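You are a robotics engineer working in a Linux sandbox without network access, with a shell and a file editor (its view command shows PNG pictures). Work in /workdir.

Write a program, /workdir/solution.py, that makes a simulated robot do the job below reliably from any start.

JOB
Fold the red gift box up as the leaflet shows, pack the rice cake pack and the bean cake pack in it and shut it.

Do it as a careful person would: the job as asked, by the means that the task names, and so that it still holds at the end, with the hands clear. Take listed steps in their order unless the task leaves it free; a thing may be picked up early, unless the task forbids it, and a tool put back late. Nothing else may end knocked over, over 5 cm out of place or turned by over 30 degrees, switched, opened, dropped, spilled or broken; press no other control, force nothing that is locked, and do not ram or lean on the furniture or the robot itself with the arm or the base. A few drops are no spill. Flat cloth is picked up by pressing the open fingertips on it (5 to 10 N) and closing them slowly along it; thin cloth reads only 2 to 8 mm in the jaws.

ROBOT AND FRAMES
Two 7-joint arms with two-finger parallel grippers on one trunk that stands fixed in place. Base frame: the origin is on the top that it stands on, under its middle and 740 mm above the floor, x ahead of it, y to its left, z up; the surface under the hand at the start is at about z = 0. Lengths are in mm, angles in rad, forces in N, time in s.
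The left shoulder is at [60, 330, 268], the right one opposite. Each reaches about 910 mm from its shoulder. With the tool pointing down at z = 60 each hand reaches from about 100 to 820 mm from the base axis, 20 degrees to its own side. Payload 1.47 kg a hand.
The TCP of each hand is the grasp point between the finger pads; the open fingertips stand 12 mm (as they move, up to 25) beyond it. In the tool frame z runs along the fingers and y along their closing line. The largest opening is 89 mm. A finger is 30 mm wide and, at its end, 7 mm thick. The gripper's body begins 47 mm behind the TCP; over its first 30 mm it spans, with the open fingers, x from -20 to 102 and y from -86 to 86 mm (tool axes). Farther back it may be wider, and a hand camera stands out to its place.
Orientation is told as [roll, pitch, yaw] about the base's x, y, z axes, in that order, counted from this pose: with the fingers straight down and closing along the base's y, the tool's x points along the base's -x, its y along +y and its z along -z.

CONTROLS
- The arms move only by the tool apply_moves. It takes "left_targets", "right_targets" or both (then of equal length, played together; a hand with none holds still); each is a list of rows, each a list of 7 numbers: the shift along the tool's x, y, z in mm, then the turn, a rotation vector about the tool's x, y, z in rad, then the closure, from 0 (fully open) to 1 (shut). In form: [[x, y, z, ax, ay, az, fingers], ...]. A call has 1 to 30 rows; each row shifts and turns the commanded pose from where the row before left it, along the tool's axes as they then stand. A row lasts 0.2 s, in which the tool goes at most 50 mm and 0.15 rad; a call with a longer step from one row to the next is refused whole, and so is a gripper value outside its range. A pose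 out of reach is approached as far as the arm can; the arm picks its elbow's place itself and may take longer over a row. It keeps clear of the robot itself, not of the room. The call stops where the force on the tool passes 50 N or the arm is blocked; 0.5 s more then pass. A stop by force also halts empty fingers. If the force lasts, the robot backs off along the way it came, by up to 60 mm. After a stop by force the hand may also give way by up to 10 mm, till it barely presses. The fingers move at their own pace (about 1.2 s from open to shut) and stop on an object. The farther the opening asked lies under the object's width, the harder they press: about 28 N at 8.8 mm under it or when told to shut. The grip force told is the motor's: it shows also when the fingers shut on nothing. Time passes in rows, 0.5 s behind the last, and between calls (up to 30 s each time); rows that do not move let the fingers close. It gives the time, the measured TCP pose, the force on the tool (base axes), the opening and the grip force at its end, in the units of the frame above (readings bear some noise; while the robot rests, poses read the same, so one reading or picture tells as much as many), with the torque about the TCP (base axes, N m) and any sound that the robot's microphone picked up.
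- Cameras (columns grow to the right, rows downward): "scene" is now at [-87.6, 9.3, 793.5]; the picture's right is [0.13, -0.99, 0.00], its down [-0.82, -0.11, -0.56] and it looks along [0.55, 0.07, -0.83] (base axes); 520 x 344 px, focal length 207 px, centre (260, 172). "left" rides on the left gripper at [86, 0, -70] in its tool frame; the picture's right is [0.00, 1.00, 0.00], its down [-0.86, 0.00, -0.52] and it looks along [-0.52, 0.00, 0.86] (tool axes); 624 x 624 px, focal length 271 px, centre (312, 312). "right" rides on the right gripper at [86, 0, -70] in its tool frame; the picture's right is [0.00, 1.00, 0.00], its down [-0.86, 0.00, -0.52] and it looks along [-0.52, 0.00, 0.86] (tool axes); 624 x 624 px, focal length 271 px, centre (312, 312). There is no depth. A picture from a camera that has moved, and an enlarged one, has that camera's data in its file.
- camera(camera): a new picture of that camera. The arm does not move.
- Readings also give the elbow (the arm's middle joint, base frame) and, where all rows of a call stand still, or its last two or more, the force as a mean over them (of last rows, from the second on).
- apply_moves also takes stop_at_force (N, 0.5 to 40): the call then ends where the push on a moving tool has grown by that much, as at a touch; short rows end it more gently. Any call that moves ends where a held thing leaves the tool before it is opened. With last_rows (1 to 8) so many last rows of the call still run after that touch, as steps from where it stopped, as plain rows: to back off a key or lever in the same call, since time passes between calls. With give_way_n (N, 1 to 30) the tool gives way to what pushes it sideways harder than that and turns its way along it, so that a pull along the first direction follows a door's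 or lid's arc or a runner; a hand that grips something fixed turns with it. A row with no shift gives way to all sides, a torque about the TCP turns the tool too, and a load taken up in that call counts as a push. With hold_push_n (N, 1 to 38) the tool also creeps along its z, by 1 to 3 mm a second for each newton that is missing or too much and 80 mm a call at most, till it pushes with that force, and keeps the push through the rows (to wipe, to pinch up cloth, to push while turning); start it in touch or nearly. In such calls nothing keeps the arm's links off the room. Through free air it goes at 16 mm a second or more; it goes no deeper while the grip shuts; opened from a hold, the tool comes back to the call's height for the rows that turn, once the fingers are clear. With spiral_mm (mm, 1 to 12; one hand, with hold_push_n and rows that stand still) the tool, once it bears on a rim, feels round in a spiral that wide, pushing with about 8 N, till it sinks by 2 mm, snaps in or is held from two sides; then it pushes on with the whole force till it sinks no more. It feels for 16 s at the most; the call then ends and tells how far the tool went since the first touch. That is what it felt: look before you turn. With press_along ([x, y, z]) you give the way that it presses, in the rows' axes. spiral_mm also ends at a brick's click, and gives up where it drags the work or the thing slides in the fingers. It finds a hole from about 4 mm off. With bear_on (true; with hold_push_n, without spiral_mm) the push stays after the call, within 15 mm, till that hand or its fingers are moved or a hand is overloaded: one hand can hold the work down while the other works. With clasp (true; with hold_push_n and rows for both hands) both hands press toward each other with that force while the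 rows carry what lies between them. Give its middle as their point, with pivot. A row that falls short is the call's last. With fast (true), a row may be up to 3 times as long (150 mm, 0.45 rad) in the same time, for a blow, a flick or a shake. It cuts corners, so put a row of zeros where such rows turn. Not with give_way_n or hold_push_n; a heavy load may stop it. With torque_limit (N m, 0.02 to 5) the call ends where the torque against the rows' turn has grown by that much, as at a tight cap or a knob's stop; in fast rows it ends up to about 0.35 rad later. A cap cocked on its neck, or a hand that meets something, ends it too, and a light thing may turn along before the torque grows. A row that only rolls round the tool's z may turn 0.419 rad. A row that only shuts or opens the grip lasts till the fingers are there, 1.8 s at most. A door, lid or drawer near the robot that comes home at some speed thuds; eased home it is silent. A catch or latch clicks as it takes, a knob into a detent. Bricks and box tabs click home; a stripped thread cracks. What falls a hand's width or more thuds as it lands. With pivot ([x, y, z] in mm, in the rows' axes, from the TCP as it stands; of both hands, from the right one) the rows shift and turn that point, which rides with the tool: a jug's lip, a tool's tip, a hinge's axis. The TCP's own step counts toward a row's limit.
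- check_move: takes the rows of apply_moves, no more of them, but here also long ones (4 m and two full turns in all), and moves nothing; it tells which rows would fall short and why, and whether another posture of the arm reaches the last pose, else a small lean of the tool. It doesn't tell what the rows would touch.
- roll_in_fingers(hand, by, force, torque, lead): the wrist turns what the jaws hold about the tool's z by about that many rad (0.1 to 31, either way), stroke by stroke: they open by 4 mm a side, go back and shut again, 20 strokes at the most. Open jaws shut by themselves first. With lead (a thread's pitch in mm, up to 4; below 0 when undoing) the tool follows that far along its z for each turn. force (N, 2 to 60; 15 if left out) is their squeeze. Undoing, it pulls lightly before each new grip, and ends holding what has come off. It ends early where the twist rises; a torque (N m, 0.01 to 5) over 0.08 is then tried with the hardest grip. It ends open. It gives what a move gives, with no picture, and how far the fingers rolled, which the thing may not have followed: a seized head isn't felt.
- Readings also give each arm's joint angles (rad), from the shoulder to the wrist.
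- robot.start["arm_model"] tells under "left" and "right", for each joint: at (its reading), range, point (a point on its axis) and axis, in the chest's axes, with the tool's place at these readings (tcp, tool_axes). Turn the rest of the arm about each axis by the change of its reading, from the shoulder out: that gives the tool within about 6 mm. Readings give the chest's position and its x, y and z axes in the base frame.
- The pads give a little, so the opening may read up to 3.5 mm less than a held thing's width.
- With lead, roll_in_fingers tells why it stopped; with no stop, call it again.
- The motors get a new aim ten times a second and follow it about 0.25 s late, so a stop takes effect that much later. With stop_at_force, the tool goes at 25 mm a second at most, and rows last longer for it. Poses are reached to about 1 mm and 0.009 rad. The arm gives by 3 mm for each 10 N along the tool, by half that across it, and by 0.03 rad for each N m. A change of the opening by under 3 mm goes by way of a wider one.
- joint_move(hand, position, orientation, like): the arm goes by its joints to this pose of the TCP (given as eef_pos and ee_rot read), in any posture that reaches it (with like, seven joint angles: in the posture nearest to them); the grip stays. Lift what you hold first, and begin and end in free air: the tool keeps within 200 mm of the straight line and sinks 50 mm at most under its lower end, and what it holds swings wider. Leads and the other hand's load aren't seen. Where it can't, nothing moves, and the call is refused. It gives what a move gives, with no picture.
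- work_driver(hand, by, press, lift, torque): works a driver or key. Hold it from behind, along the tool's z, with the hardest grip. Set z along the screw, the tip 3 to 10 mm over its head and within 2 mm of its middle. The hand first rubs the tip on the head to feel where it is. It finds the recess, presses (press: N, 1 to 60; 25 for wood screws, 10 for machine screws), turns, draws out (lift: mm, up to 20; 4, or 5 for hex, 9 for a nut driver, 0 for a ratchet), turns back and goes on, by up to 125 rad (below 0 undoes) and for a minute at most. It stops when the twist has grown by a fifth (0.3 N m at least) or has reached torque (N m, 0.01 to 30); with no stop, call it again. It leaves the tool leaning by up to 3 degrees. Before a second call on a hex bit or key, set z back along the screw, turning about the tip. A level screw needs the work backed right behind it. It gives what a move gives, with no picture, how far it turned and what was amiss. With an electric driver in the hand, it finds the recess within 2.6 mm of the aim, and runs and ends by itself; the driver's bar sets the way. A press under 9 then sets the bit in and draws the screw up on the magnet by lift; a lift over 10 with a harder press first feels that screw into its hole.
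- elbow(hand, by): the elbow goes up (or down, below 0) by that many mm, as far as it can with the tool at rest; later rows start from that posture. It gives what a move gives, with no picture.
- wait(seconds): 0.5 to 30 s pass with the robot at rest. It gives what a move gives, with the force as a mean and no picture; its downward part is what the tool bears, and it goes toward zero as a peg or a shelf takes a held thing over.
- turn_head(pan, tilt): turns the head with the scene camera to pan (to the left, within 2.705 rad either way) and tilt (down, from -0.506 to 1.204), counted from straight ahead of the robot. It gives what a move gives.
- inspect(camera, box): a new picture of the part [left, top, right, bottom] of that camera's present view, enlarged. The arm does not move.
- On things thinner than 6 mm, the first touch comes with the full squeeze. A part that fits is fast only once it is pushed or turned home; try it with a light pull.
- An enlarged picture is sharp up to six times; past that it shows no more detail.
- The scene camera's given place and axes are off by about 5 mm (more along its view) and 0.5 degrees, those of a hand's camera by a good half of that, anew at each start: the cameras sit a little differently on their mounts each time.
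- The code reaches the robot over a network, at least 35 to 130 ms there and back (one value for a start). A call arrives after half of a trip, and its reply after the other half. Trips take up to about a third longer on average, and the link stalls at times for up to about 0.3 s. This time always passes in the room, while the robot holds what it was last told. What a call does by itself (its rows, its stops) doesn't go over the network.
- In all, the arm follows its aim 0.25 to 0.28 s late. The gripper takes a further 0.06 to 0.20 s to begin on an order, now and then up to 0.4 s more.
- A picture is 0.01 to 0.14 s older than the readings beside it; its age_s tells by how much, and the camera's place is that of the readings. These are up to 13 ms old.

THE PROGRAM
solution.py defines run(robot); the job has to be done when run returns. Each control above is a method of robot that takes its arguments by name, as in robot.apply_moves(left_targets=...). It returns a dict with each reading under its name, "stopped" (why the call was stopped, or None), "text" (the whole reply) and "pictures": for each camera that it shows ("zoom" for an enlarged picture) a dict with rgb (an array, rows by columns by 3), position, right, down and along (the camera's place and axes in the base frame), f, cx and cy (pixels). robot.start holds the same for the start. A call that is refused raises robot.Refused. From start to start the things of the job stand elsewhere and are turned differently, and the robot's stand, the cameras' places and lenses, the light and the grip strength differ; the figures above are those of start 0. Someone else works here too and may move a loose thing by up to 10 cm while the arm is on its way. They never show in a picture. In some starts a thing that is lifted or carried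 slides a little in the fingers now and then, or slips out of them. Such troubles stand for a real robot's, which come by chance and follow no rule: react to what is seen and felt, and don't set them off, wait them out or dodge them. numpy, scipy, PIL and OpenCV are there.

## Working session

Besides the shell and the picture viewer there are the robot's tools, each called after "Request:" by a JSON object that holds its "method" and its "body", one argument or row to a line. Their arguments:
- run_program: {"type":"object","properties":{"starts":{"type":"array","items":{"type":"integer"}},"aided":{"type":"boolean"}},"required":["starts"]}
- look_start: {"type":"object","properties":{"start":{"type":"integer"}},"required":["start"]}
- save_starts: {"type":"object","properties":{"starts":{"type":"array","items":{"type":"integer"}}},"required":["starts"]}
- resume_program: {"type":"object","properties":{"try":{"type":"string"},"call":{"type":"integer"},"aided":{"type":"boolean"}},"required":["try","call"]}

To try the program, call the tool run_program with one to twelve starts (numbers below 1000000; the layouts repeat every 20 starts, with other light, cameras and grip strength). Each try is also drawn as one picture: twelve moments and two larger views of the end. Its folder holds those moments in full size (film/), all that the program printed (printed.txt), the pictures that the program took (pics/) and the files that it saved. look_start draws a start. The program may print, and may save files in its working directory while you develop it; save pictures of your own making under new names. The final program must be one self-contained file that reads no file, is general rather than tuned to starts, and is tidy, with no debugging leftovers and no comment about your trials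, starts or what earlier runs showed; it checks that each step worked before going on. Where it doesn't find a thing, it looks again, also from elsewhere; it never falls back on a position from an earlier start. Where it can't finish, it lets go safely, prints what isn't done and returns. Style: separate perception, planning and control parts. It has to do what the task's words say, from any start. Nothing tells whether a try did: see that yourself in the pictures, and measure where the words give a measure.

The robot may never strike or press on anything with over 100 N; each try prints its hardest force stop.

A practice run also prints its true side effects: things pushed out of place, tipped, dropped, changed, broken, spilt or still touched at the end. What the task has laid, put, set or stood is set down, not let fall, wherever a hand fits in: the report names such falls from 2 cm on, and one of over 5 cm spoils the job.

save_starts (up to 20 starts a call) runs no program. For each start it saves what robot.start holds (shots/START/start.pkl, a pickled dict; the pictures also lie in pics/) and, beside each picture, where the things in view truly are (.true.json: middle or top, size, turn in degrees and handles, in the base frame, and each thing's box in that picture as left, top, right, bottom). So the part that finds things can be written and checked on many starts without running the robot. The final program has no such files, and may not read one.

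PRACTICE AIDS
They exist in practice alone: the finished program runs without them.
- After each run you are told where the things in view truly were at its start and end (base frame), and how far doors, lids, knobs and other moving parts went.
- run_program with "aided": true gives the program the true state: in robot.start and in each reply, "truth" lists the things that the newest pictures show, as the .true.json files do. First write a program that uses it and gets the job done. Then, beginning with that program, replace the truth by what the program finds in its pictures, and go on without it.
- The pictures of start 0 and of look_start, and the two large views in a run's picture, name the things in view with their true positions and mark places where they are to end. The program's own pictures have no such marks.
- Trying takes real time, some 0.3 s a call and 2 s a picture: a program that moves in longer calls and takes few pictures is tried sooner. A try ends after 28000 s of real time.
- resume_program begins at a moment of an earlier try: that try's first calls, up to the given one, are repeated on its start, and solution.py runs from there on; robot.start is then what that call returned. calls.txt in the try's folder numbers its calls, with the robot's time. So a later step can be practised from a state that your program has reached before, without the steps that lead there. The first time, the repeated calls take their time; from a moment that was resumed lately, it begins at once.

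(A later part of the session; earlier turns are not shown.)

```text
truly, parts that move: red gift box left side turns from 90 (shut) to 0 (open) degrees: -0 at the start, -0 to 136.2 on the way, 89.6 at the end; red gift box left back ear turns from 90 (shut) to 0 (open) degrees: 0 at the start, -3.3 to 157.5 on the way, 89.5 at the end; red gift box right side turns from 90 (shut) to 0 (open) degrees: -0 at the start, -0 to 137.5 on the way, 89.8 at the end; red gift box back wall turns from 90 (shut) to 0 (open) degrees: -0 at the start, -1 to 90.4 on the way, 88 at the end; red gift box right back ear turns from 90 (shut) to 0 (open) degrees: 0 at the start, -5.5 to 159.1 on the way, 89.5 at the end; red gift box left front ear turns from 90 (shut) to 0 (open) degrees: -0 at the start, -3.3 to 156.2 on the way, 89.6 at the end; red gift box right front ear turns from 90 (shut) to 0 (open) degrees: -0 at the start, -5.5 to 159.4 on the way, 89.6 at the end; red gift box front wall turns from 90 (shut) to 0 (open) degrees: -0 at the start, -0 to 91 on the way, 89.5 at the end
The box is folded, packed and shut.

start 166: the program ran to its end; ended at 728 s after 586 calls; force stops 0; side effects: none; picture: runs/065_start166/film.png
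truly, at the start (base frame, mm): red gift box middle [427.0, 239.0, 2.0], turned 113.0 degrees; rice cake pack middle [820.0, 59.0, 17.0], turned 12.0 degrees; red gift box inside top [425.0, 239.0, 3.0], turned 113.0 degrees; bean cake pack middle [800.0, 157.0, 17.0], turned 12.0 degrees; leaflet middle [371.0, -128.0, 133.0], turned 172.0 degrees; red gift box left back ear middle [390.0, 96.0, 2.0], turned to 0.0 degrees (shut 90.0, open 0.0); red gift box left side middle [473.0, 132.0, 2.0], turned to -0.0 degrees (shut 90.0, open 0.0); red gift box left lid wing middle [295.0, 70.0, 2.0], turned to 0.0 degrees (shut 90.0, open 0.0); red gift box left front ear middle [555.0, 167.0, 2.0], turned to -0.0 degrees (shut 90.0, open 0.0); red gift box right side middle [380.0, 347.0, 2.0], turned to -0.0 degrees (shut 90.0, open 0.0); red gift box right back ear middle [298.0, 311.0, 2.0], turned to 0.0 degrees (shut 90.0, open 0.0); red gift box back wall middle [339.0, 202.0, 2.0], turned to -0.0 degrees (shut 90.0, open 0.0); red gift box right front ear middle [463.0, 382.0, 2.0], turned to -0.0 degrees (shut 90.0, open 0.0); red gift box right lid wing middle [213.0, 261.0, 2.0], turned to 0.0 degrees (shut 90.0, open 0.0); red gift box lid middle [257.0, 167.0, 2.0], turned to -0.0 degrees (shut 90.0, open 0.0); red gift box front wall middle [514.0, 277.0, 2.0], turned to -0.0 degrees (shut 90.0, open 0.0)
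truly, at the end (base frame, mm): red gift box middle [442.0, 156.0, 2.0], turned 85.0 degrees; red gift box left lid wing middle [431.0, 75.0, 40.0], turned to 92.3 degrees (shut 90.0, open 0.0); red gift box right lid wing middle [444.0, 236.0, 40.0], turned to 95.3 degrees (shut 90.0, open 0.0); red gift box left side middle [435.0, 69.0, 32.0], turned to 89.4 degrees (shut 90.0, open 0.0); red gift box right side middle [449.0, 241.0, 32.0], turned to 90.8 degrees (shut 90.0, open 0.0); leaflet middle [371.0, -128.0, 133.0], turned 172.0 degrees; red gift box left front ear middle [498.0, 94.0, 32.0], turned to 89.6 degrees (shut 90.0, open 0.0); red gift box wall top middle [503.0, 151.0, 63.0], turned to 88.1 degrees (shut 90.0, open 0.0); red gift box lid middle [435.0, 156.0, 62.0], turned to 92.8 degrees (shut 90.0, open 0.0); red gift box left back ear middle [377.0, 103.0, 32.0], turned to 89.5 degrees (shut 90.0, open 0.0); red gift box lid flap middle [495.0, 151.0, 35.0], turned to 87.1 degrees (shut 90.0, open 0.0); red gift box inner wall middle [499.0, 151.0, 33.0], turned to 91.3 degrees (shut 90.0, open 0.0); red gift box front wall middle [506.0, 151.0, 32.0], turned to 89.5 degrees (shut 90.0, open 0.0); red gift box back wall middle [377.0, 161.0, 32.0], turned to 88.0 degrees (shut 90.0, open 0.0); bamboo board middle [810.0, 108.0, 6.0], turned 12.0 degrees
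truly, parts that move: red gift box left back ear turns from 90 (shut) to 0 (open) degrees: 0 at the start, -3.7 to 156.3 on the way, 89.5 at the end; red gift box left side turns from 90 (shut) to 0 (open) degrees: -0 at the start, -0 to 136.5 on the way, 89.4 at the end; red gift box left lid wing turns from 90 (shut) to 0 (open) degrees: 0 at the start, 0 to 162.4 on the way, 92.3 at the end; red gift box left front ear turns from 90 (shut) to 0 (open) degrees: -0 at the start, -3.7 to 155.5 on the way, 89.6 at the end; red gift box right side turns from 90 (shut) to 0 (open) degrees: -0 at the start, -0 to 138 on the way, 90.8 at the end; red gift box right back ear turns from 90 (shut) to 0 (open) degrees: 0 at the start, -6.4 to 158.8 on the way, 89.5 at the end; red gift box back wall turns from 90 (shut) to 0 (open) degrees: -0 at the start, -1 to 90.4 on the way, 88 at the end; red gift box right front ear turns from 90 (shut) to 0 (open) degrees: -0 at the start, -6.4 to 159 on the way, 89.6 at the end
The box is folded, packed and shut.

start 154: the program ran to its end; ended at 763 s after 614 calls; force stops 0; side effects: none; picture: runs/065_start154/film.png
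truly, at the start (base frame, mm): red gift box middle [429.0, -56.0, 2.0], turned 53.0 degrees; rice cake pack middle [738.0, -263.0, 17.0], turned -141.0 degrees; red gift box inside top [428.0, -54.0, 3.0], turned 53.0 degrees; bean cake pack middle [801.0, -340.0, 17.0], turned -141.0 degrees; leaflet middle [222.0, -256.0, 133.0], turned 133.0 degrees; red gift box left side middle [358.0, -148.0, 2.0], turned to -0.0 degrees (shut 90.0, open 0.0); red gift box left front ear middle [429.0, -203.0, 2.0], turned to -0.0 degrees (shut 90.0, open 0.0); red gift box left back ear middle [286.0, -94.0, 2.0], turned to 0.0 degrees (shut 90.0, open 0.0); red gift box back wall middle [354.0, 2.0, 2.0], turned to -0.0 degrees (shut 90.0, open 0.0); red gift box right back ear middle [428.0, 92.0, 2.0], turned to 0.0 degrees (shut 90.0, open 0.0); red gift box right side middle [500.0, 37.0, 2.0], turned to -0.0 degrees (shut 90.0, open 0.0); red gift box lid middle [283.0, 57.0, 2.0], turned to -0.0 degrees (shut 90.0, open 0.0); red gift box right lid wing middle [343.0, 141.0, 2.0], turned to 0.0 degrees (shut 90.0, open 0.0); red gift box left lid wing middle [217.0, -24.0, 2.0], turned to 0.0 degrees (shut 90.0, open 0.0); red gift box front wall middle [504.0, -113.0, 2.0], turned to -0.0 degrees (shut 90.0, open 0.0); red gift box wall top middle [531.0, -134.0, 2.0], turned to -0.0 degrees (shut 90.0, open 0.0)
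truly, at the end (base frame, mm): red gift box middle [411.0, 18.0, 2.0], turned 65.0 degrees; red gift box left lid wing middle [374.0, -54.0, 39.0], turned to 93.1 degrees (shut 90.0, open 0.0); red gift box right lid wing middle [441.0, 93.0, 39.0], turned to 93.5 degrees (shut 90.0, open 0.0); red gift box left side middle [375.0, -61.0, 32.0], turned to 89.5 degrees (shut 90.0, open 0.0); red gift box right side middle [447.0, 97.0, 32.0], turned to 89.7 degrees (shut 90.0, open 0.0); red gift box wall top middle [467.0, -8.0, 63.0], turned to 87.4 degrees (shut 90.0, open 0.0); red gift box lid middle [405.0, 21.0, 61.0], turned to 93.6 degrees (shut 90.0, open 0.0); leaflet middle [234.0, -246.0, 133.0], turned 131.0 degrees; red gift box left back ear middle [332.0, -9.0, 32.0], turned to 89.5 degrees (shut 90.0, open 0.0); red gift box lid flap middle [459.0, -4.0, 33.0], turned to 86.3 degrees (shut 90.0, open 0.0); red gift box inner wall middle [463.0, -6.0, 33.0], turned to 92.0 degrees (shut 90.0, open 0.0); red gift box front wall middle [470.0, -9.0, 32.0], turned to 89.5 degrees (shut 90.0, open 0.0); red gift box back wall middle [352.0, 45.0, 32.0], turned to 88.0 degrees (shut 90.0, open 0.0)
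truly, parts that move: red gift box left side turns from 90 (shut) to 0 (open) degrees: -0 at the start, -0 to 137.6 on the way, 89.5 at the end; red gift box left front ear turns from 90 (shut) to 0 (open) degrees: -0 at the start, -5.6 to 155 on the way, 89.6 at the end; red gift box left back ear turns from 90 (shut) to 0 (open) degrees: 0 at the start, -5.6 to 157.5 on the way, 89.5 at the end; red gift box back wall turns from 90 (shut) to 0 (open) degrees: -0 at the start, -0.5 to 88.3 on the way, 88 at the end; red gift box right back ear turns from 90 (shut) to 0 (open) degrees: 0 at the start, -5.1 to 159.9 on the way, 89.5 at the end; red gift box right side turns from 90 (shut) to 0 (open) degrees: -0 at the start, -0 to 137.3 on the way, 89.7 at the end; red gift box lid turns from 90 (shut) to 0 (open) degrees: -0 at the start, -0.1 to 93.6 on the way, 93.6 at the end; red gift box right lid wing turns from 90 (shut) to 0 (open) degrees: 0 at the start, 0 to 163.1 on the way, 93.5 at the end
The box is folded, packed and shut.

start 145: the program ran to its end; ended at 707 s after 553 calls; force stops 0; side effects: none; picture: runs/065_start145/film.png
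truly, at the start (base frame, mm): red gift box middle [302.0, 169.0, 2.0], turned 107.0 degrees; rice cake pack middle [665.0, 109.0, 17.0], turned -27.0 degrees; red gift box inside top [300.0, 169.0, 3.0], turned 107.0 degrees; bean cake pack middle [710.0, 199.0, 17.0], turned -27.0 degrees; leaflet middle [309.0, -106.0, 133.0], turned -165.0 degrees; red gift box left front ear middle [423.0, 84.0, 2.0], turned to -0.0 degrees (shut 90.0, open 0.0); red gift box right front ear middle [353.0, 308.0, 2.0], turned to -0.0 degrees (shut 90.0, open 0.0); red gift box left side middle [336.0, 57.0, 2.0], turned to -0.0 degrees (shut 90.0, open 0.0); red gift box inner wall middle [457.0, 217.0, 2.0], turned to -0.0 degrees (shut 90.0, open 0.0); red gift box wall top middle [425.0, 208.0, 2.0], turned to -0.0 degrees (shut 90.0, open 0.0); red gift box front wall middle [392.0, 197.0, 2.0], turned to -0.0 degrees (shut 90.0, open 0.0); red gift box right side middle [267.0, 281.0, 2.0], turned to -0.0 degrees (shut 90.0, open 0.0); red gift box left back ear middle [250.0, 31.0, 2.0], turned to 0.0 degrees (shut 90.0, open 0.0); bamboo board middle [688.0, 154.0, 6.0], turned -27.0 degrees; red gift box back wall middle [211.0, 141.0, 2.0], turned to -0.0 degrees (shut 90.0, open 0.0); red gift box right back ear middle [181.0, 254.0, 2.0], turned to 0.0 degrees (shut 90.0, open 0.0)
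truly, at the end (base frame, mm): red gift box middle [409.0, 162.0, 2.0], turned 90.0 degrees; red gift box left lid wing middle [404.0, 81.0, 40.0], turned to 93.4 degrees (shut 90.0, open 0.0); red gift box right lid wing middle [404.0, 242.0, 40.0], turned to 93.9 degrees (shut 90.0, open 0.0); red gift box left side middle [408.0, 75.0, 32.0], turned to 89.4 degrees (shut 90.0, open 0.0); red gift box right side middle [409.0, 249.0, 32.0], turned to 89.7 degrees (shut 90.0, open 0.0); red gift box left front ear middle [469.0, 104.0, 32.0], turned to 89.6 degrees (shut 90.0, open 0.0); red gift box wall top middle [470.0, 162.0, 63.0], turned to 88.1 degrees (shut 90.0, open 0.0); red gift box lid middle [401.0, 162.0, 62.0], turned to 92.9 degrees (shut 90.0, open 0.0); leaflet middle [309.0, -106.0, 133.0], turned -165.0 degrees; red gift box left back ear middle [347.0, 105.0, 32.0], turned to 89.5 degrees (shut 90.0, open 0.0); red gift box lid flap middle [461.0, 162.0, 35.0], turned to 86.9 degrees (shut 90.0, open 0.0); red gift box inner wall middle [466.0, 162.0, 33.0], turned to 91.2 degrees (shut 90.0, open 0.0); red gift box front wall middle [473.0, 162.0, 32.0], turned to 89.5 degrees (shut 90.0, open 0.0); red gift box back wall middle [343.0, 162.0, 32.0], turned to 88.0 degrees (shut 90.0, open 0.0); bamboo board middle [688.0, 154.0, 6.0], turned -27.0 degrees
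truly, parts that move: red gift box left front ear turns from 90 (shut) to 0 (open) degrees: -0 at the start, -5.6 to 157.7 on the way, 89.6 at the end; red gift box right front ear turns from 90 (shut) to 0 (open) degrees: -0 at the start, -5.3 to 163.5 on the way, 89.6 at the end; red gift box left side turns from 90 (shut) to 0 (open) degrees: -0 at the start, -0 to 137.5 on the way, 89.4 at the end; red gift box inner wall turns from 90 (shut) to 0 (open) degrees: -0 at the start, -0 to 122 on the way, 91.2 at the end; red gift box wall top turns from 90 (shut) to 0 (open) degrees: -0 at the start, -0 to 90.3 on the way, 88.1 at the end; red gift box front wall turns from 90 (shut) to 0 (open) degrees: -0 at the start, -0 to 91.1 on the way, 89.5 at the end; red gift box right side turns from 90 (shut) to 0 (open) degrees: -0 at the start, -0 to 137.4 on the way, 89.7 at the end; red gift box left back ear turns from 90 (shut) to 0 (open) degrees: 0 at the start, -5.6 to 156.6 on the way, 89.5 at the end
The box is folded, packed and shut.

start 140: the program ran to its end; ended at 712 s after 572 calls; force stops 0; side effects: none; picture: runs/065_start140/film.png
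truly, at the start (base frame, mm): red gift box middle [276.0, 161.0, 2.0], turned 95.0 degrees; rice cake pack middle [721.0, 221.0, 17.0], turned 136.0 degrees; red gift box inside top [275.0, 161.0, 3.0], turned 95.0 degrees; bean cake pack middle [652.0, 149.0, 17.0], turned 136.0 degrees; leaflet middle [275.0, -108.0, 133.0], turned -179.0 degrees; red gift box left front ear middle [376.0, 52.0, 2.0], turned to -0.0 degrees (shut 90.0, open 0.0); red gift box left side middle [286.0, 44.0, 2.0], turned to -0.0 degrees (shut 90.0, open 0.0); red gift box inner wall middle [438.0, 174.0, 2.0], turned to -0.0 degrees (shut 90.0, open 0.0); red gift box wall top middle [405.0, 171.0, 2.0], turned to -0.0 degrees (shut 90.0, open 0.0); red gift box front wall middle [371.0, 169.0, 2.0], turned to -0.0 degrees (shut 90.0, open 0.0); red gift box right front ear middle [357.0, 285.0, 2.0], turned to -0.0 degrees (shut 90.0, open 0.0); red gift box right side middle [267.0, 278.0, 2.0], turned to -0.0 degrees (shut 90.0, open 0.0); red gift box left back ear middle [196.0, 37.0, 2.0], turned to 0.0 degrees (shut 90.0, open 0.0); red gift box right back ear middle [177.0, 270.0, 2.0], turned to 0.0 degrees (shut 90.0, open 0.0); bamboo board middle [687.0, 185.0, 6.0], turned 136.0 degrees; racket charging dock middle [840.0, -230.0, 301.0], turned -90.0 degrees
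truly, at the end (base frame, mm): red gift box middle [442.0, 179.0, 2.0], turned 90.0 degrees; red gift box left lid wing middle [438.0, 99.0, 40.0], turned to 94.2 degrees (shut 90.0, open 0.0); red gift box right lid wing middle [437.0, 260.0, 40.0], turned to 94.7 degrees (shut 90.0, open 0.0); red gift box left side middle [442.0, 93.0, 32.0], turned to 89.4 degrees (shut 90.0, open 0.0); red gift box right side middle [441.0, 266.0, 32.0], turned to 89.7 degrees (shut 90.0, open 0.0); red gift box left front ear middle [503.0, 122.0, 32.0], turned to 89.6 degrees (shut 90.0, open 0.0); red gift box wall top middle [503.0, 180.0, 63.0], turned to 87.9 degrees (shut 90.0, open 0.0); red gift box lid middle [435.0, 179.0, 62.0], turned to 92.5 degrees (shut 90.0, open 0.0); red gift box left back ear middle [381.0, 122.0, 32.0], turned to 89.5 degrees (shut 90.0, open 0.0); red gift box lid flap middle [495.0, 180.0, 36.0], turned to 87.3 degrees (shut 90.0, open 0.0); red gift box inner wall middle [499.0, 180.0, 33.0], turned to 91.4 degrees (shut 90.0, open 0.0); red gift box front wall middle [506.0, 180.0, 32.0], turned to 89.5 degrees (shut 90.0, open 0.0); red gift box back wall middle [377.0, 179.0, 32.0], turned to 88.0 degrees (shut 90.0, open 0.0); leaflet middle [275.0, -108.0, 133.0], turned -179.0 degrees; bamboo board middle [687.0, 185.0, 6.0], turned 136.0 degrees; racket charging dock middle [840.0, -230.0, 301.0], turned -90.0 degrees
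truly, parts that move: red gift box left front ear turns from 90 (shut) to 0 (open) degrees: -0 at the start, -3.6 to 156.9 on the way, 89.6 at the end; red gift box left side turns from 90 (shut) to 0 (open) degrees: -0 at the start, -0 to 136.4 on the way, 89.4 at the end; red gift box inner wall turns from 90 (shut) to 0 (open) degrees: -0 at the start, -0 to 120.9 on the way, 91.4 at the end; red gift box wall top turns from 90 (shut) to 0 (open) degrees: -0 at the start, -0 to 90 on the way, 87.9 at the end; red gift box front wall turns from 90 (shut) to 0 (open) degrees: -0 at the start, -0 to 90.9 on the way, 89.5 at the end; red gift box right front ear turns from 90 (shut) to 0 (open) degrees: -0 at the start, -3.7 to 160.5 on the way, 89.6 at the end; red gift box right side turns from 90 (shut) to 0 (open) degrees: -0 at the start, -0 to 136.5 on the way, 89.7 at the end; red gift box left back ear turns from 90 (shut) to 0 (open) degrees: 0 at the start, -3.6 to 157.7 on the way, 89.5 at the end
The box is folded, packed and shut.

start 142: the program ran to its end; ended at 666 s after 551 calls; force stops 0; side effects: none; picture: runs/065_start142/film.png
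truly, at the start (base frame, mm): red gift box middle [395.0, 160.0, 2.0], turned 75.0 degrees; rice cake pack middle [736.0, 85.0, 17.0], turned -31.0 degrees; red gift box inside top [394.0, 160.0, 3.0], turned 75.0 degrees; bean cake pack middle [788.0, 171.0, 17.0], turned -31.0 degrees; leaflet middle [344.0, -107.0, 133.0], turned -179.0 degrees; red gift box right back ear middle [339.0, 296.0, 2.0], turned to 0.0 degrees (shut 90.0, open 0.0); red gift box left front ear middle [452.0, 23.0, 2.0], turned to -0.0 degrees (shut 90.0, open 0.0); red gift box left side middle [365.0, 46.0, 2.0], turned to -0.0 degrees (shut 90.0, open 0.0); red gift box right side middle [426.0, 273.0, 2.0], turned to -0.0 degrees (shut 90.0, open 0.0); red gift box left back ear middle [278.0, 70.0, 2.0], turned to 0.0 degrees (shut 90.0, open 0.0); red gift box right lid wing middle [242.0, 309.0, 2.0], turned to 0.0 degrees (shut 90.0, open 0.0); red gift box right front ear middle [513.0, 249.0, 2.0], turned to -0.0 degrees (shut 90.0, open 0.0); red gift box back wall middle [304.0, 184.0, 2.0], turned to -0.0 degrees (shut 90.0, open 0.0); red gift box front wall middle [487.0, 135.0, 2.0], turned to -0.0 degrees (shut 90.0, open 0.0); red gift box wall top middle [519.0, 126.0, 2.0], turned to -0.0 degrees (shut 90.0, open 0.0); red gift box lid middle [217.0, 208.0, 2.0], turned to -0.0 degrees (shut 90.0, open 0.0)
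truly, at the end (base frame, mm): red gift box middle [429.0, 177.0, 2.0], turned 92.0 degrees; red gift box left lid wing middle [428.0, 95.0, 39.0], turned to 92.1 degrees (shut 90.0, open 0.0); red gift box right lid wing middle [422.0, 257.0, 39.0], turned to 94.4 degrees (shut 90.0, open 0.0); red gift box left side middle [432.0, 90.0, 32.0], turned to 89.5 degrees (shut 90.0, open 0.0); red gift box right side middle [426.0, 263.0, 32.0], turned to 89.8 degrees (shut 90.0, open 0.0); red gift box left front ear middle [492.0, 122.0, 32.0], turned to 89.6 degrees (shut 90.0, open 0.0); red gift box wall top middle [490.0, 179.0, 63.0], turned to 87.5 degrees (shut 90.0, open 0.0); red gift box lid middle [422.0, 176.0, 61.0], turned to 93.3 degrees (shut 90.0, open 0.0); leaflet middle [344.0, -107.0, 133.0], turned -179.0 degrees; red gift box left back ear middle [370.0, 117.0, 32.0], turned to 89.5 degrees (shut 90.0, open 0.0); red gift box lid flap middle [482.0, 179.0, 34.0], turned to 86.5 degrees (shut 90.0, open 0.0); red gift box inner wall middle [486.0, 179.0, 33.0], turned to 91.8 degrees (shut 90.0, open 0.0); red gift box front wall middle [493.0, 179.0, 32.0], turned to 89.5 degrees (shut 90.0, open 0.0); red gift box back wall middle [364.0, 174.0, 32.0], turned to 88.0 degrees (shut 90.0, open 0.0); bamboo board middle [762.0, 128.0, 6.0], turned -31.0 degrees
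truly, parts that move: red gift box right back ear turns from 90 (shut) to 0 (open) degrees: 0 at the start, -5.7 to 160 on the way, 89.5 at the end; red gift box left front ear turns from 90 (shut) to 0 (open) degrees: -0 at the start, -4 to 155 on the way, 89.6 at the end; red gift box left side turns from 90 (shut) to 0 (open) degrees: -0 at the start, -0 to 136.7 on the way, 89.5 at the end; red gift box right side turns from 90 (shut) to 0 (open) degrees: -0 at the start, -0 to 137.6 on the way, 89.8 at the end; red gift box left back ear turns from 90 (shut) to 0 (open) degrees: 0 at the start, -4 to 159.8 on the way, 89.5 at the end; red gift box right lid wing turns from 90 (shut) to 0 (open) degrees: 0 at the start, 0 to 164.5 on the way, 94.4 at the end; red gift box right front ear turns from 90 (shut) to 0 (open) degrees: -0 at the start, -5.7 to 160.1 on the way, 89.6 at the end; red gift box back wall turns from 90 (shut) to 0 (open) degrees: -0 at the start, -0.9 to 90.4 on the way, 88 at the end
The box is folded, packed and shut.

start 143: the program ran to its end; ended at 686 s after 575 calls; force stops 0; side effects: none; picture: runs/065_start143/film.png
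truly, at the start (base frame, mm): red gift box middle [313.0, 171.0, 2.0], turned 100.0 degrees; rice cake pack middle [748.0, 109.0, 17.0], turned 42.0 degrees; red gift box inside top [311.0, 171.0, 3.0], turned 100.0 degrees; bean cake pack middle [680.0, 183.0, 17.0], turned 42.0 degrees; leaflet middle [285.0, -114.0, 133.0], turned 178.0 degrees; red gift box right front ear middle [381.0, 302.0, 2.0], turned to -0.0 degrees (shut 90.0, open 0.0); red gift box left side middle [334.0, 56.0, 2.0], turned to -0.0 degrees (shut 90.0, open 0.0); red gift box left front ear middle [422.0, 72.0, 2.0], turned to -0.0 degrees (shut 90.0, open 0.0); red gift box inner wall middle [473.0, 199.0, 2.0], turned to -0.0 degrees (shut 90.0, open 0.0); red gift box left back ear middle [245.0, 40.0, 2.0], turned to 0.0 degrees (shut 90.0, open 0.0); red gift box wall top middle [440.0, 194.0, 2.0], turned to -0.0 degrees (shut 90.0, open 0.0); red gift box front wall middle [406.0, 188.0, 2.0], turned to -0.0 degrees (shut 90.0, open 0.0); red gift box right side middle [293.0, 286.0, 2.0], turned to -0.0 degrees (shut 90.0, open 0.0); red gift box left lid wing middle [147.0, 36.0, 2.0], turned to 0.0 degrees (shut 90.0, open 0.0); red gift box back wall middle [220.0, 154.0, 2.0], turned to -0.0 degrees (shut 90.0, open 0.0); red gift box right back ear middle [204.0, 270.0, 2.0], turned to 0.0 degrees (shut 90.0, open 0.0)
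truly, at the end (base frame, mm): red gift box middle [445.0, 166.0, 2.0], turned 87.0 degrees; red gift box left lid wing middle [437.0, 85.0, 40.0], turned to 92.2 degrees (shut 90.0, open 0.0); red gift box right lid wing middle [445.0, 247.0, 40.0], turned to 93.1 degrees (shut 90.0, open 0.0); red gift box left side middle [442.0, 79.0, 32.0], turned to 89.4 degrees (shut 90.0, open 0.0); red gift box right side middle [449.0, 252.0, 32.0], turned to 89.4 degrees (shut 90.0, open 0.0); red gift box left front ear middle [504.0, 106.0, 32.0], turned to 89.6 degrees (shut 90.0, open 0.0); red gift box wall top middle [506.0, 163.0, 63.0], turned to 87.7 degrees (shut 90.0, open 0.0); red gift box lid middle [438.0, 166.0, 62.0], turned to 92.6 degrees (shut 90.0, open 0.0); red gift box left back ear middle [382.0, 111.0, 32.0], turned to 89.5 degrees (shut 90.0, open 0.0); red gift box lid flap middle [498.0, 163.0, 35.0], turned to 87.2 degrees (shut 90.0, open 0.0); red gift box inner wall middle [503.0, 163.0, 33.0], turned to 91.6 degrees (shut 90.0, open 0.0); red gift box front wall middle [510.0, 163.0, 32.0], turned to 89.5 degrees (shut 90.0, open 0.0); red gift box back wall middle [380.0, 169.0, 32.0], turned to 88.0 degrees (shut 90.0, open 0.0); leaflet middle [285.0, -114.0, 133.0], turned 178.0 degrees; bamboo board middle [714.0, 146.0, 6.0], turned 42.0 degrees; racket charging dock middle [840.0, -230.0, 301.0], turned -90.0 degrees
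truly, parts that move: red gift box right front ear turns from 90 (shut) to 0 (open) degrees: -0 at the start, -6.3 to 158.9 on the way, 89.6 at the end; red gift box left side turns from 90 (shut) to 0 (open) degrees: -0 at the start, -0 to 136.4 on the way, 89.4 at the end; red gift box left front ear turns from 90 (shut) to 0 (open) degrees: -0 at the start, -3.5 to 156.5 on the way, 89.6 at the end; red gift box inner wall turns from 90 (shut) to 0 (open) degrees: -0 at the start, -0 to 120.4 on the way, 91.6 at the end; red gift box left back ear turns from 90 (shut) to 0 (open) degrees: 0 at the start, -3.5 to 155.6 on the way, 89.5 at the end; red gift box wall top turns from 90 (shut) to 0 (open) degrees: -0 at the start, -0 to 89.9 on the way, 87.7 at the end; red gift box front wall turns from 90 (shut) to 0 (open) degrees: -0 at the start, -0 to 90.9 on the way, 89.5 at the end; red gift box right side turns from 90 (shut) to 0 (open) degrees: -0 at the start, -0 to 137.9 on the way, 89.4 at the end
The box is folded, packed and shut.

start 144: the program ran to its end; ended at 698 s after 584 calls; force stops 0; side effects: none; picture: runs/065_start144/film.png
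truly, at the start (base frame, mm): red gift box middle [272.0, 161.0, 2.0], turned 75.0 degrees; rice cake pack middle [676.0, 144.0, 17.0], turned 170.0 degrees; red gift box inside top [270.0, 162.0, 3.0], turned 75.0 degrees; bean cake pack middle [658.0, 46.0, 17.0], turned 170.0 degrees; leaflet middle [312.0, -109.0, 133.0], turned 175.0 degrees; red gift box right front ear middle [389.0, 251.0, 2.0], turned to -0.0 degrees (shut 90.0, open 0.0); red gift box right side middle [302.0, 275.0, 2.0], turned to -0.0 degrees (shut 90.0, open 0.0); red gift box left front ear middle [329.0, 25.0, 2.0], turned to -0.0 degrees (shut 90.0, open 0.0); red gift box wall top middle [396.0, 128.0, 2.0], turned to -0.0 degrees (shut 90.0, open 0.0); red gift box front wall middle [363.0, 137.0, 2.0], turned to -0.0 degrees (shut 90.0, open 0.0); red gift box inner wall middle [428.0, 120.0, 2.0], turned to -0.0 degrees (shut 90.0, open 0.0); red gift box right back ear middle [215.0, 298.0, 2.0], turned to 0.0 degrees (shut 90.0, open 0.0); red gift box left side middle [241.0, 48.0, 2.0], turned to -0.0 degrees (shut 90.0, open 0.0); bamboo board middle [667.0, 95.0, 6.0], turned 170.0 degrees; red gift box back wall middle [180.0, 186.0, 2.0], turned to -0.0 degrees (shut 90.0, open 0.0); red gift box right lid wing middle [118.0, 310.0, 2.0], turned to 0.0 degrees (shut 90.0, open 0.0)
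truly, at the end (base frame, mm): red gift box middle [448.0, 168.0, 2.0], turned 88.0 degrees; red gift box right lid wing middle [447.0, 249.0, 40.0], turned to 93.1 degrees (shut 90.0, open 0.0); red gift box left lid wing middle [440.0, 88.0, 40.0], turned to 92.9 degrees (shut 90.0, open 0.0); red gift box right side middle [452.0, 255.0, 32.0], turned to 89.8 degrees (shut 90.0, open 0.0); red gift box left side middle [444.0, 82.0, 32.0], turned to 89.3 degrees (shut 90.0, open 0.0); red gift box left front ear middle [506.0, 109.0, 32.0], turned to 89.6 degrees (shut 90.0, open 0.0); red gift box wall top middle [509.0, 166.0, 63.0], turned to 87.7 degrees (shut 90.0, open 0.0); red gift box lid middle [441.0, 169.0, 62.0], turned to 92.4 degrees (shut 90.0, open 0.0); red gift box left back ear middle [385.0, 114.0, 32.0], turned to 89.5 degrees (shut 90.0, open 0.0); red gift box lid flap middle [501.0, 166.0, 36.0], turned to 87.5 degrees (shut 90.0, open 0.0); red gift box inner wall middle [505.0, 166.0, 33.0], turned to 91.6 degrees (shut 90.0, open 0.0); red gift box front wall middle [512.0, 166.0, 32.0], turned to 89.5 degrees (shut 90.0, open 0.0); leaflet middle [312.0, -109.0, 133.0], turned 175.0 degrees; red gift box back wall middle [383.0, 171.0, 32.0], turned to 87.9 degrees (shut 90.0, open 0.0); bamboo board middle [667.0, 95.0, 6.0], turned 170.0 degrees; racket charging dock middle [840.0, -230.0, 301.0], turned -90.0 degrees
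truly, parts that move: red gift box right front ear turns from 90 (shut) to 0 (open) degrees: -0 at the start, -4 to 160.4 on the way, 89.6 at the end; red gift box right side turns from 90 (shut) to 0 (open) degrees: -0 at the start, -0 to 136.6 on the way, 89.8 at the end; red gift box left front ear turns from 90 (shut) to 0 (open) degrees: -0 at the start, -4.7 to 155.7 on the way, 89.6 at the end; red gift box wall top turns from 90 (shut) to 0 (open) degrees: -0 at the start, -0 to 90 on the way, 87.7 at the end; red gift box front wall turns from 90 (shut) to 0 (open) degrees: -0 at the start, -0 to 91.1 on the way, 89.5 at the end; red gift box inner wall turns from 90 (shut) to 0 (open) degrees: -0 at the start, -0 to 121.1 on the way, 91.6 at the end; red gift box right back ear turns from 90 (shut) to 0 (open) degrees: 0 at the start, -3.9 to 161.2 on the way, 89.5 at the end; red gift box left side turns from 90 (shut) to 0 (open) degrees: -0 at the start, -0 to 137.1 on the way, 89.3 at the end
The box is folded, packed and shut.

start 147: the program ran to its end; ended at 688 s after 565 calls; force stops 0; side effects: none; picture: runs/065_start147/film.png
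truly, at the start (base frame, mm): red gift box middle [320.0, 163.0, 2.0], turned 93.0 degrees; rice cake pack middle [624.0, 51.0, 17.0], turned -79.0 degrees; red gift box inside top [319.0, 163.0, 3.0], turned 93.0 degrees; bean cake pack middle [722.0, 69.0, 17.0], turned -79.0 degrees; leaflet middle [310.0, -87.0, 133.0], turned -178.0 degrees; red gift box right front ear middle [405.0, 284.0, 2.0], turned to -0.0 degrees (shut 90.0, open 0.0); red gift box wall top middle [449.0, 169.0, 2.0], turned to -0.0 degrees (shut 90.0, open 0.0); red gift box front wall middle [415.0, 168.0, 2.0], turned to -0.0 degrees (shut 90.0, open 0.0); red gift box inner wall middle [482.0, 171.0, 2.0], turned to -0.0 degrees (shut 90.0, open 0.0); red gift box right side middle [315.0, 280.0, 2.0], turned to -0.0 degrees (shut 90.0, open 0.0); red gift box left front ear middle [416.0, 51.0, 2.0], turned to -0.0 degrees (shut 90.0, open 0.0); red gift box left side middle [326.0, 46.0, 2.0], turned to -0.0 degrees (shut 90.0, open 0.0); red gift box left back ear middle [236.0, 42.0, 2.0], turned to 0.0 degrees (shut 90.0, open 0.0); red gift box right back ear middle [225.0, 276.0, 2.0], turned to 0.0 degrees (shut 90.0, open 0.0); red gift box back wall middle [226.0, 159.0, 2.0], turned to -0.0 degrees (shut 90.0, open 0.0); red gift box left lid wing middle [138.0, 51.0, 2.0], turned to 0.0 degrees (shut 90.0, open 0.0)
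truly, at the end (base frame, mm): red gift box middle [425.0, 193.0, 2.0], turned 94.0 degrees; red gift box left lid wing middle [427.0, 112.0, 40.0], turned to 92.8 degrees (shut 90.0, open 0.0); red gift box right lid wing middle [415.0, 273.0, 40.0], turned to 93.8 degrees (shut 90.0, open 0.0); red gift box left side middle [432.0, 106.0, 32.0], turned to 89.4 degrees (shut 90.0, open 0.0); red gift box right side middle [419.0, 279.0, 32.0], turned to 89.8 degrees (shut 90.0, open 0.0); red gift box left front ear middle [490.0, 140.0, 32.0], turned to 89.6 degrees (shut 90.0, open 0.0); red gift box wall top middle [486.0, 197.0, 63.0], turned to 87.9 degrees (shut 90.0, open 0.0); red gift box lid middle [418.0, 192.0, 62.0], turned to 92.4 degrees (shut 90.0, open 0.0); red gift box left back ear middle [369.0, 131.0, 32.0], turned to 89.5 degrees (shut 90.0, open 0.0); red gift box lid flap middle [478.0, 197.0, 36.0], turned to 87.4 degrees (shut 90.0, open 0.0); red gift box inner wall middle [482.0, 197.0, 33.0], turned to 91.4 degrees (shut 90.0, open 0.0); red gift box front wall middle [490.0, 198.0, 32.0], turned to 89.5 degrees (shut 90.0, open 0.0); leaflet middle [310.0, -87.0, 133.0], turned -178.0 degrees; red gift box back wall middle [360.0, 188.0, 32.0], turned to 88.0 degrees (shut 90.0, open 0.0); bamboo board middle [673.0, 60.0, 6.0], turned -79.0 degrees
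truly, parts that move: red gift box right front ear turns from 90 (shut) to 0 (open) degrees: -0 at the start, -5 to 161.4 on the way, 89.6 at the end; red gift box wall top turns from 90 (shut) to 0 (open) degrees: -0 at the start, -0 to 90.2 on the way, 87.9 at the end; red gift box front wall turns from 90 (shut) to 0 (open) degrees: -0 at the start, -0 to 90.9 on the way, 89.5 at the end; red gift box inner wall turns from 90 (shut) to 0 (open) degrees: -0 at the start, -0 to 119.7 on the way, 91.4 at the end; red gift box right side turns from 90 (shut) to 0 (open) degrees: -0 at the start, -0 to 137.2 on the way, 89.8 at the end; red gift box left front ear turns from 90 (shut) to 0 (open) degrees: -0 at the start, -4.5 to 156.2 on the way, 89.6 at the end; red gift box left side turns from 90 (shut) to 0 (open) degrees: -0 at the start, -0 to 136.9 on the way, 89.4 at the end; red gift box left back ear turns from 90 (shut) to 0 (open) degrees: 0 at the start, -4.5 to 156.8 on the way, 89.5 at the end
The box is folded, packed and shut.

start 149: the program ran to its end; ended at 661 s after 564 calls; force stops 0; side effects: none; picture: runs/065_start149/film.png
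truly, at the start (base frame, mm): red gift box middle [316.0, 162.0, 2.0], turned 96.0 degrees; rice cake pack middle [705.0, 223.0, 17.0], turned 180.0 degrees; red gift box inside top [314.0, 162.0, 3.0], turned 96.0 degrees; bean cake pack middle [705.0, 123.0, 17.0], turned 180.0 degrees; red gift box right front ear middle [393.0, 288.0, 2.0], turned to -0.0 degrees (shut 90.0, open 0.0); red gift box right side middle [303.0, 278.0, 2.0], turned to -0.0 degrees (shut 90.0, open 0.0); red gift box wall top middle [444.0, 176.0, 2.0], turned to -0.0 degrees (shut 90.0, open 0.0); red gift box front wall middle [410.0, 172.0, 2.0], turned to -0.0 degrees (shut 90.0, open 0.0); red gift box inner wall middle [477.0, 180.0, 2.0], turned to -0.0 degrees (shut 90.0, open 0.0); red gift box left front ear middle [418.0, 55.0, 2.0], turned to -0.0 degrees (shut 90.0, open 0.0); leaflet middle [313.0, -99.0, 133.0], turned -175.0 degrees; red gift box right back ear middle [214.0, 268.0, 2.0], turned to 0.0 degrees (shut 90.0, open 0.0); red gift box left side middle [329.0, 45.0, 2.0], turned to -0.0 degrees (shut 90.0, open 0.0); bamboo board middle [705.0, 173.0, 6.0], turned 180.0 degrees; racket charging dock middle [840.0, -230.0, 301.0], turned -90.0 degrees; red gift box back wall middle [222.0, 152.0, 2.0], turned to -0.0 degrees (shut 90.0, open 0.0)
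truly, at the end (base frame, mm): red gift box middle [420.0, 185.0, 2.0], turned 95.0 degrees; red gift box left lid wing middle [423.0, 104.0, 39.0], turned to 93.6 degrees (shut 90.0, open 0.0); red gift box right lid wing middle [408.0, 265.0, 40.0], turned to 93.7 degrees (shut 90.0, open 0.0); red gift box left side middle [428.0, 99.0, 32.0], turned to 89.4 degrees (shut 90.0, open 0.0); red gift box right side middle [412.0, 271.0, 32.0], turned to 89.7 degrees (shut 90.0, open 0.0); red gift box left front ear middle [486.0, 133.0, 32.0], turned to 89.6 degrees (shut 90.0, open 0.0); red gift box wall top middle [481.0, 191.0, 63.0], turned to 87.8 degrees (shut 90.0, open 0.0); red gift box lid middle [413.0, 184.0, 62.0], turned to 92.9 degrees (shut 90.0, open 0.0); red gift box left back ear middle [365.0, 122.0, 32.0], turned to 89.5 degrees (shut 90.0, open 0.0); red gift box lid flap middle [472.0, 190.0, 35.0], turned to 86.9 degrees (shut 90.0, open 0.0); red gift box inner wall middle [477.0, 190.0, 33.0], turned to 91.5 degrees (shut 90.0, open 0.0); red gift box front wall middle [484.0, 191.0, 32.0], turned to 89.5 degrees (shut 90.0, open 0.0); leaflet middle [313.0, -99.0, 133.0], turned -175.0 degrees; red gift box back wall middle [355.0, 179.0, 32.0], turned to 88.0 degrees (shut 90.0, open 0.0); bamboo board middle [705.0, 173.0, 6.0], turned 180.0 degrees
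truly, parts that move: red gift box right front ear turns from 90 (shut) to 0 (open) degrees: -0 at the start, -5.5 to 159.8 on the way, 89.6 at the end; red gift box right side turns from 90 (shut) to 0 (open) degrees: -0 at the start, -0 to 137.5 on the way, 89.7 at the end; red gift box wall top turns from 90 (shut) to 0 (open) degrees: -0 at the start, -0 to 90.1 on the way, 87.8 at the end; red gift box front wall turns from 90 (shut) to 0 (open) degrees: -0 at the start, -0 to 90.9 on the way, 89.5 at the end; red gift box inner wall turns from 90 (shut) to 0 (open) degrees: -0 at the start, -0 to 118.4 on the way, 91.5 at the end; red gift box left front ear turns from 90 (shut) to 0 (open) degrees: -0 at the start, -5.1 to 155.5 on the way, 89.6 at the end; red gift box right back ear turns from 90 (shut) to 0 (open) degrees: 0 at the start, -5.4 to 159.1 on the way, 89.5 at the end; red gift box left side turns from 90 (shut) to 0 (open) degrees: -0 at the start, -0 to 137.3 on the way, 89.4 at the end
The box is folded, packed and shut.
```

```bash
cd /workdir && cp solution.py old/solution_065.py && cp -r src old/src_065 && cat tl.py && sed -n 150,310p runs/065_start159/calls.txt | cut -c1-200
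```

```text
"""tl.py run -> the hands' places at each look of a try"""
import sys,glob,json,os,numpy as np
r='runs/'+sys.argv[1]; out=[]
for f in sorted(glob.glob(r+'/pics/*_right.json'),key=lambda f:int(os.path.basename(f).split('_')[0])):
    n=int(os.path.basename(f).split('_')[0]); g=f'{r}/pics/{n-1:03d}_left.json'
    if not os.path.exists(g): continue
    P=[]
    for j in map(json.load,map(open,(g,f))):
        d,a=np.array(j['down']),np.array(j['along']); x=-.86*d-.52*a; z=-.52*d+.86*a; P.append(np.array(j['position'])-86*x+70*z)
    out.append('%d:L%d,%d,%d R%d,%d,%d'%(n,*np.concatenate(P)//10))
print(' | '.join(out))
150 180.6 s inspect
151 180.7 s camera
152 180.8 s camera
153 183.5 s joint_move
154 185.1 s apply_moves
155 185.2 s inspect
156 185.3 s camera
157 185.4 s camera
158 186.7 s apply_moves
159 192.4 s apply_moves
160 195.1 s wait
161 196.9 s apply_moves
162 198.1 s apply_moves
163 198.2 s inspect
164 198.3 s camera
165 198.4 s camera
166 201.3 s apply_moves
167 202.7 s joint_move
168 204.3 s apply_moves
169 205.9 s apply_moves
170 207.7 s joint_move
171 209.7 s apply_moves
172 209.8 s inspect
173 209.9 s camera
174 210.0 s camera
175 211.5 s apply_moves
176 213.3 s apply_moves
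177 215.9 s apply_moves
178 217.6 s apply_moves
179 219.0 s apply_moves
180 219.1 s inspect
181 219.2 s camera
182 219.3 s camera
183 220.8 s apply_moves
184 221.8 s joint_move
185 223.4 s apply_moves
186 225.7 s joint_move
187 225.7 s inspect
188 225.9 s camera
189 226.0 s camera
190 227.7 s apply_moves
191 229.1 s apply_moves
192 229.9 s apply_moves
193 230.7 s apply_moves
194 231.6 s apply_moves
195 232.3 s apply_moves
196 233.3 s apply_moves
197 235.6 s joint_move
198 237.0 s joint_move
199 238.2 s joint_move
200 239.9 s joint_move
201 240.0 s inspect
202 240.1 s camera
203 240.2 s camera
204 241.6 s apply_moves
205 247.2 s apply_moves
206 249.9 s wait
207 251.8 s apply_moves
208 252.8 s apply_moves
209 252.9 s inspect
210 253.0 s camera
211 253.1 s camera
212 255.9 s joint_move
213 257.1 s joint_move
214 258.5 s joint_move
215 260.5 s joint_move
216 262.1 s apply_moves
217 262.2 s inspect
218 262.3 s camera
219 262.5 s camera
220 263.9 s apply_moves
221 266.5 s apply_moves
222 269.6 s apply_moves
223 269.8 s inspect
224 269.9 s camera
225 270.0 s camera
226 272.0 s apply_moves
227 273.3 s joint_move
228 274.1 s joint_move
229 274.3 s inspect
230 274.4 s camera
231 274.5 s camera
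232 276.8 s apply_moves
233 278.2 s apply_moves
234 279.0 s apply_moves
235 279.8 s apply_moves
236 280.6 s apply_moves
237 281.5 s apply_moves
238 282.4 s apply_moves
239 283.2 s apply_moves
240 284.2 s apply_moves
241 285.6 s joint_move
242 285.7 s inspect
243 285.8 s camera
244 285.9 s camera
245 287.3 s apply_moves
246 289.9 s apply_moves
247 293.8 s apply_moves
248 293.9 s inspect
249 294.1 s camera
250 294.2 s camera
251 296.1 s apply_moves
252 297.3 s joint_move
253 298.1 s joint_move
254 298.2 s inspect
255 298.3 s camera
256 298.4 s camera
257 299.9 s apply_moves
258 301.3 s apply_moves
259 302.1 s apply_moves
260 302.9 s apply_moves
261 303.7 s apply_moves
262 304.5 s apply_moves
263 305.3 s apply_moves
264 306.1 s apply_moves
265 306.9 s apply_moves
266 307.8 s apply_moves
267 308.6 s apply_moves
268 309.6 s apply_moves
269 310.8 s joint_move
270 310.9 s inspect
271 311.1 s camera
272 311.1 s camera
273 312.7 s apply_moves
274 315.3 s apply_moves
275 318.5 s apply_moves
276 318.6 s inspect
277 318.7 s camera
278 318.9 s camera
279 320.7 s apply_moves
280 321.9 s joint_move
281 322.8 s joint_move
282 322.9 s inspect
283 323.0 s camera
284 323.1 s camera
285 324.7 s apply_moves
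286 326.1 s apply_moves
287 326.9 s apply_moves
288 327.8 s apply_moves
289 328.8 s apply_moves
290 329.6 s apply_moves
291 330.4 s apply_moves
292 331.2 s apply_moves
293 332.2 s apply_moves
294 333.5 s joint_move
295 333.6 s inspect
296 333.7 s camera
297 333.8 s camera
298 335.0 s apply_moves
299 340.4 s apply_moves
300 343.0 s wait
301 344.8 s apply_moves
302 345.9 s apply_moves
303 346.0 s inspect
304 346.1 s camera
305 346.2 s camera
306 349.0 s apply_moves
307 352.4 s apply_moves
```

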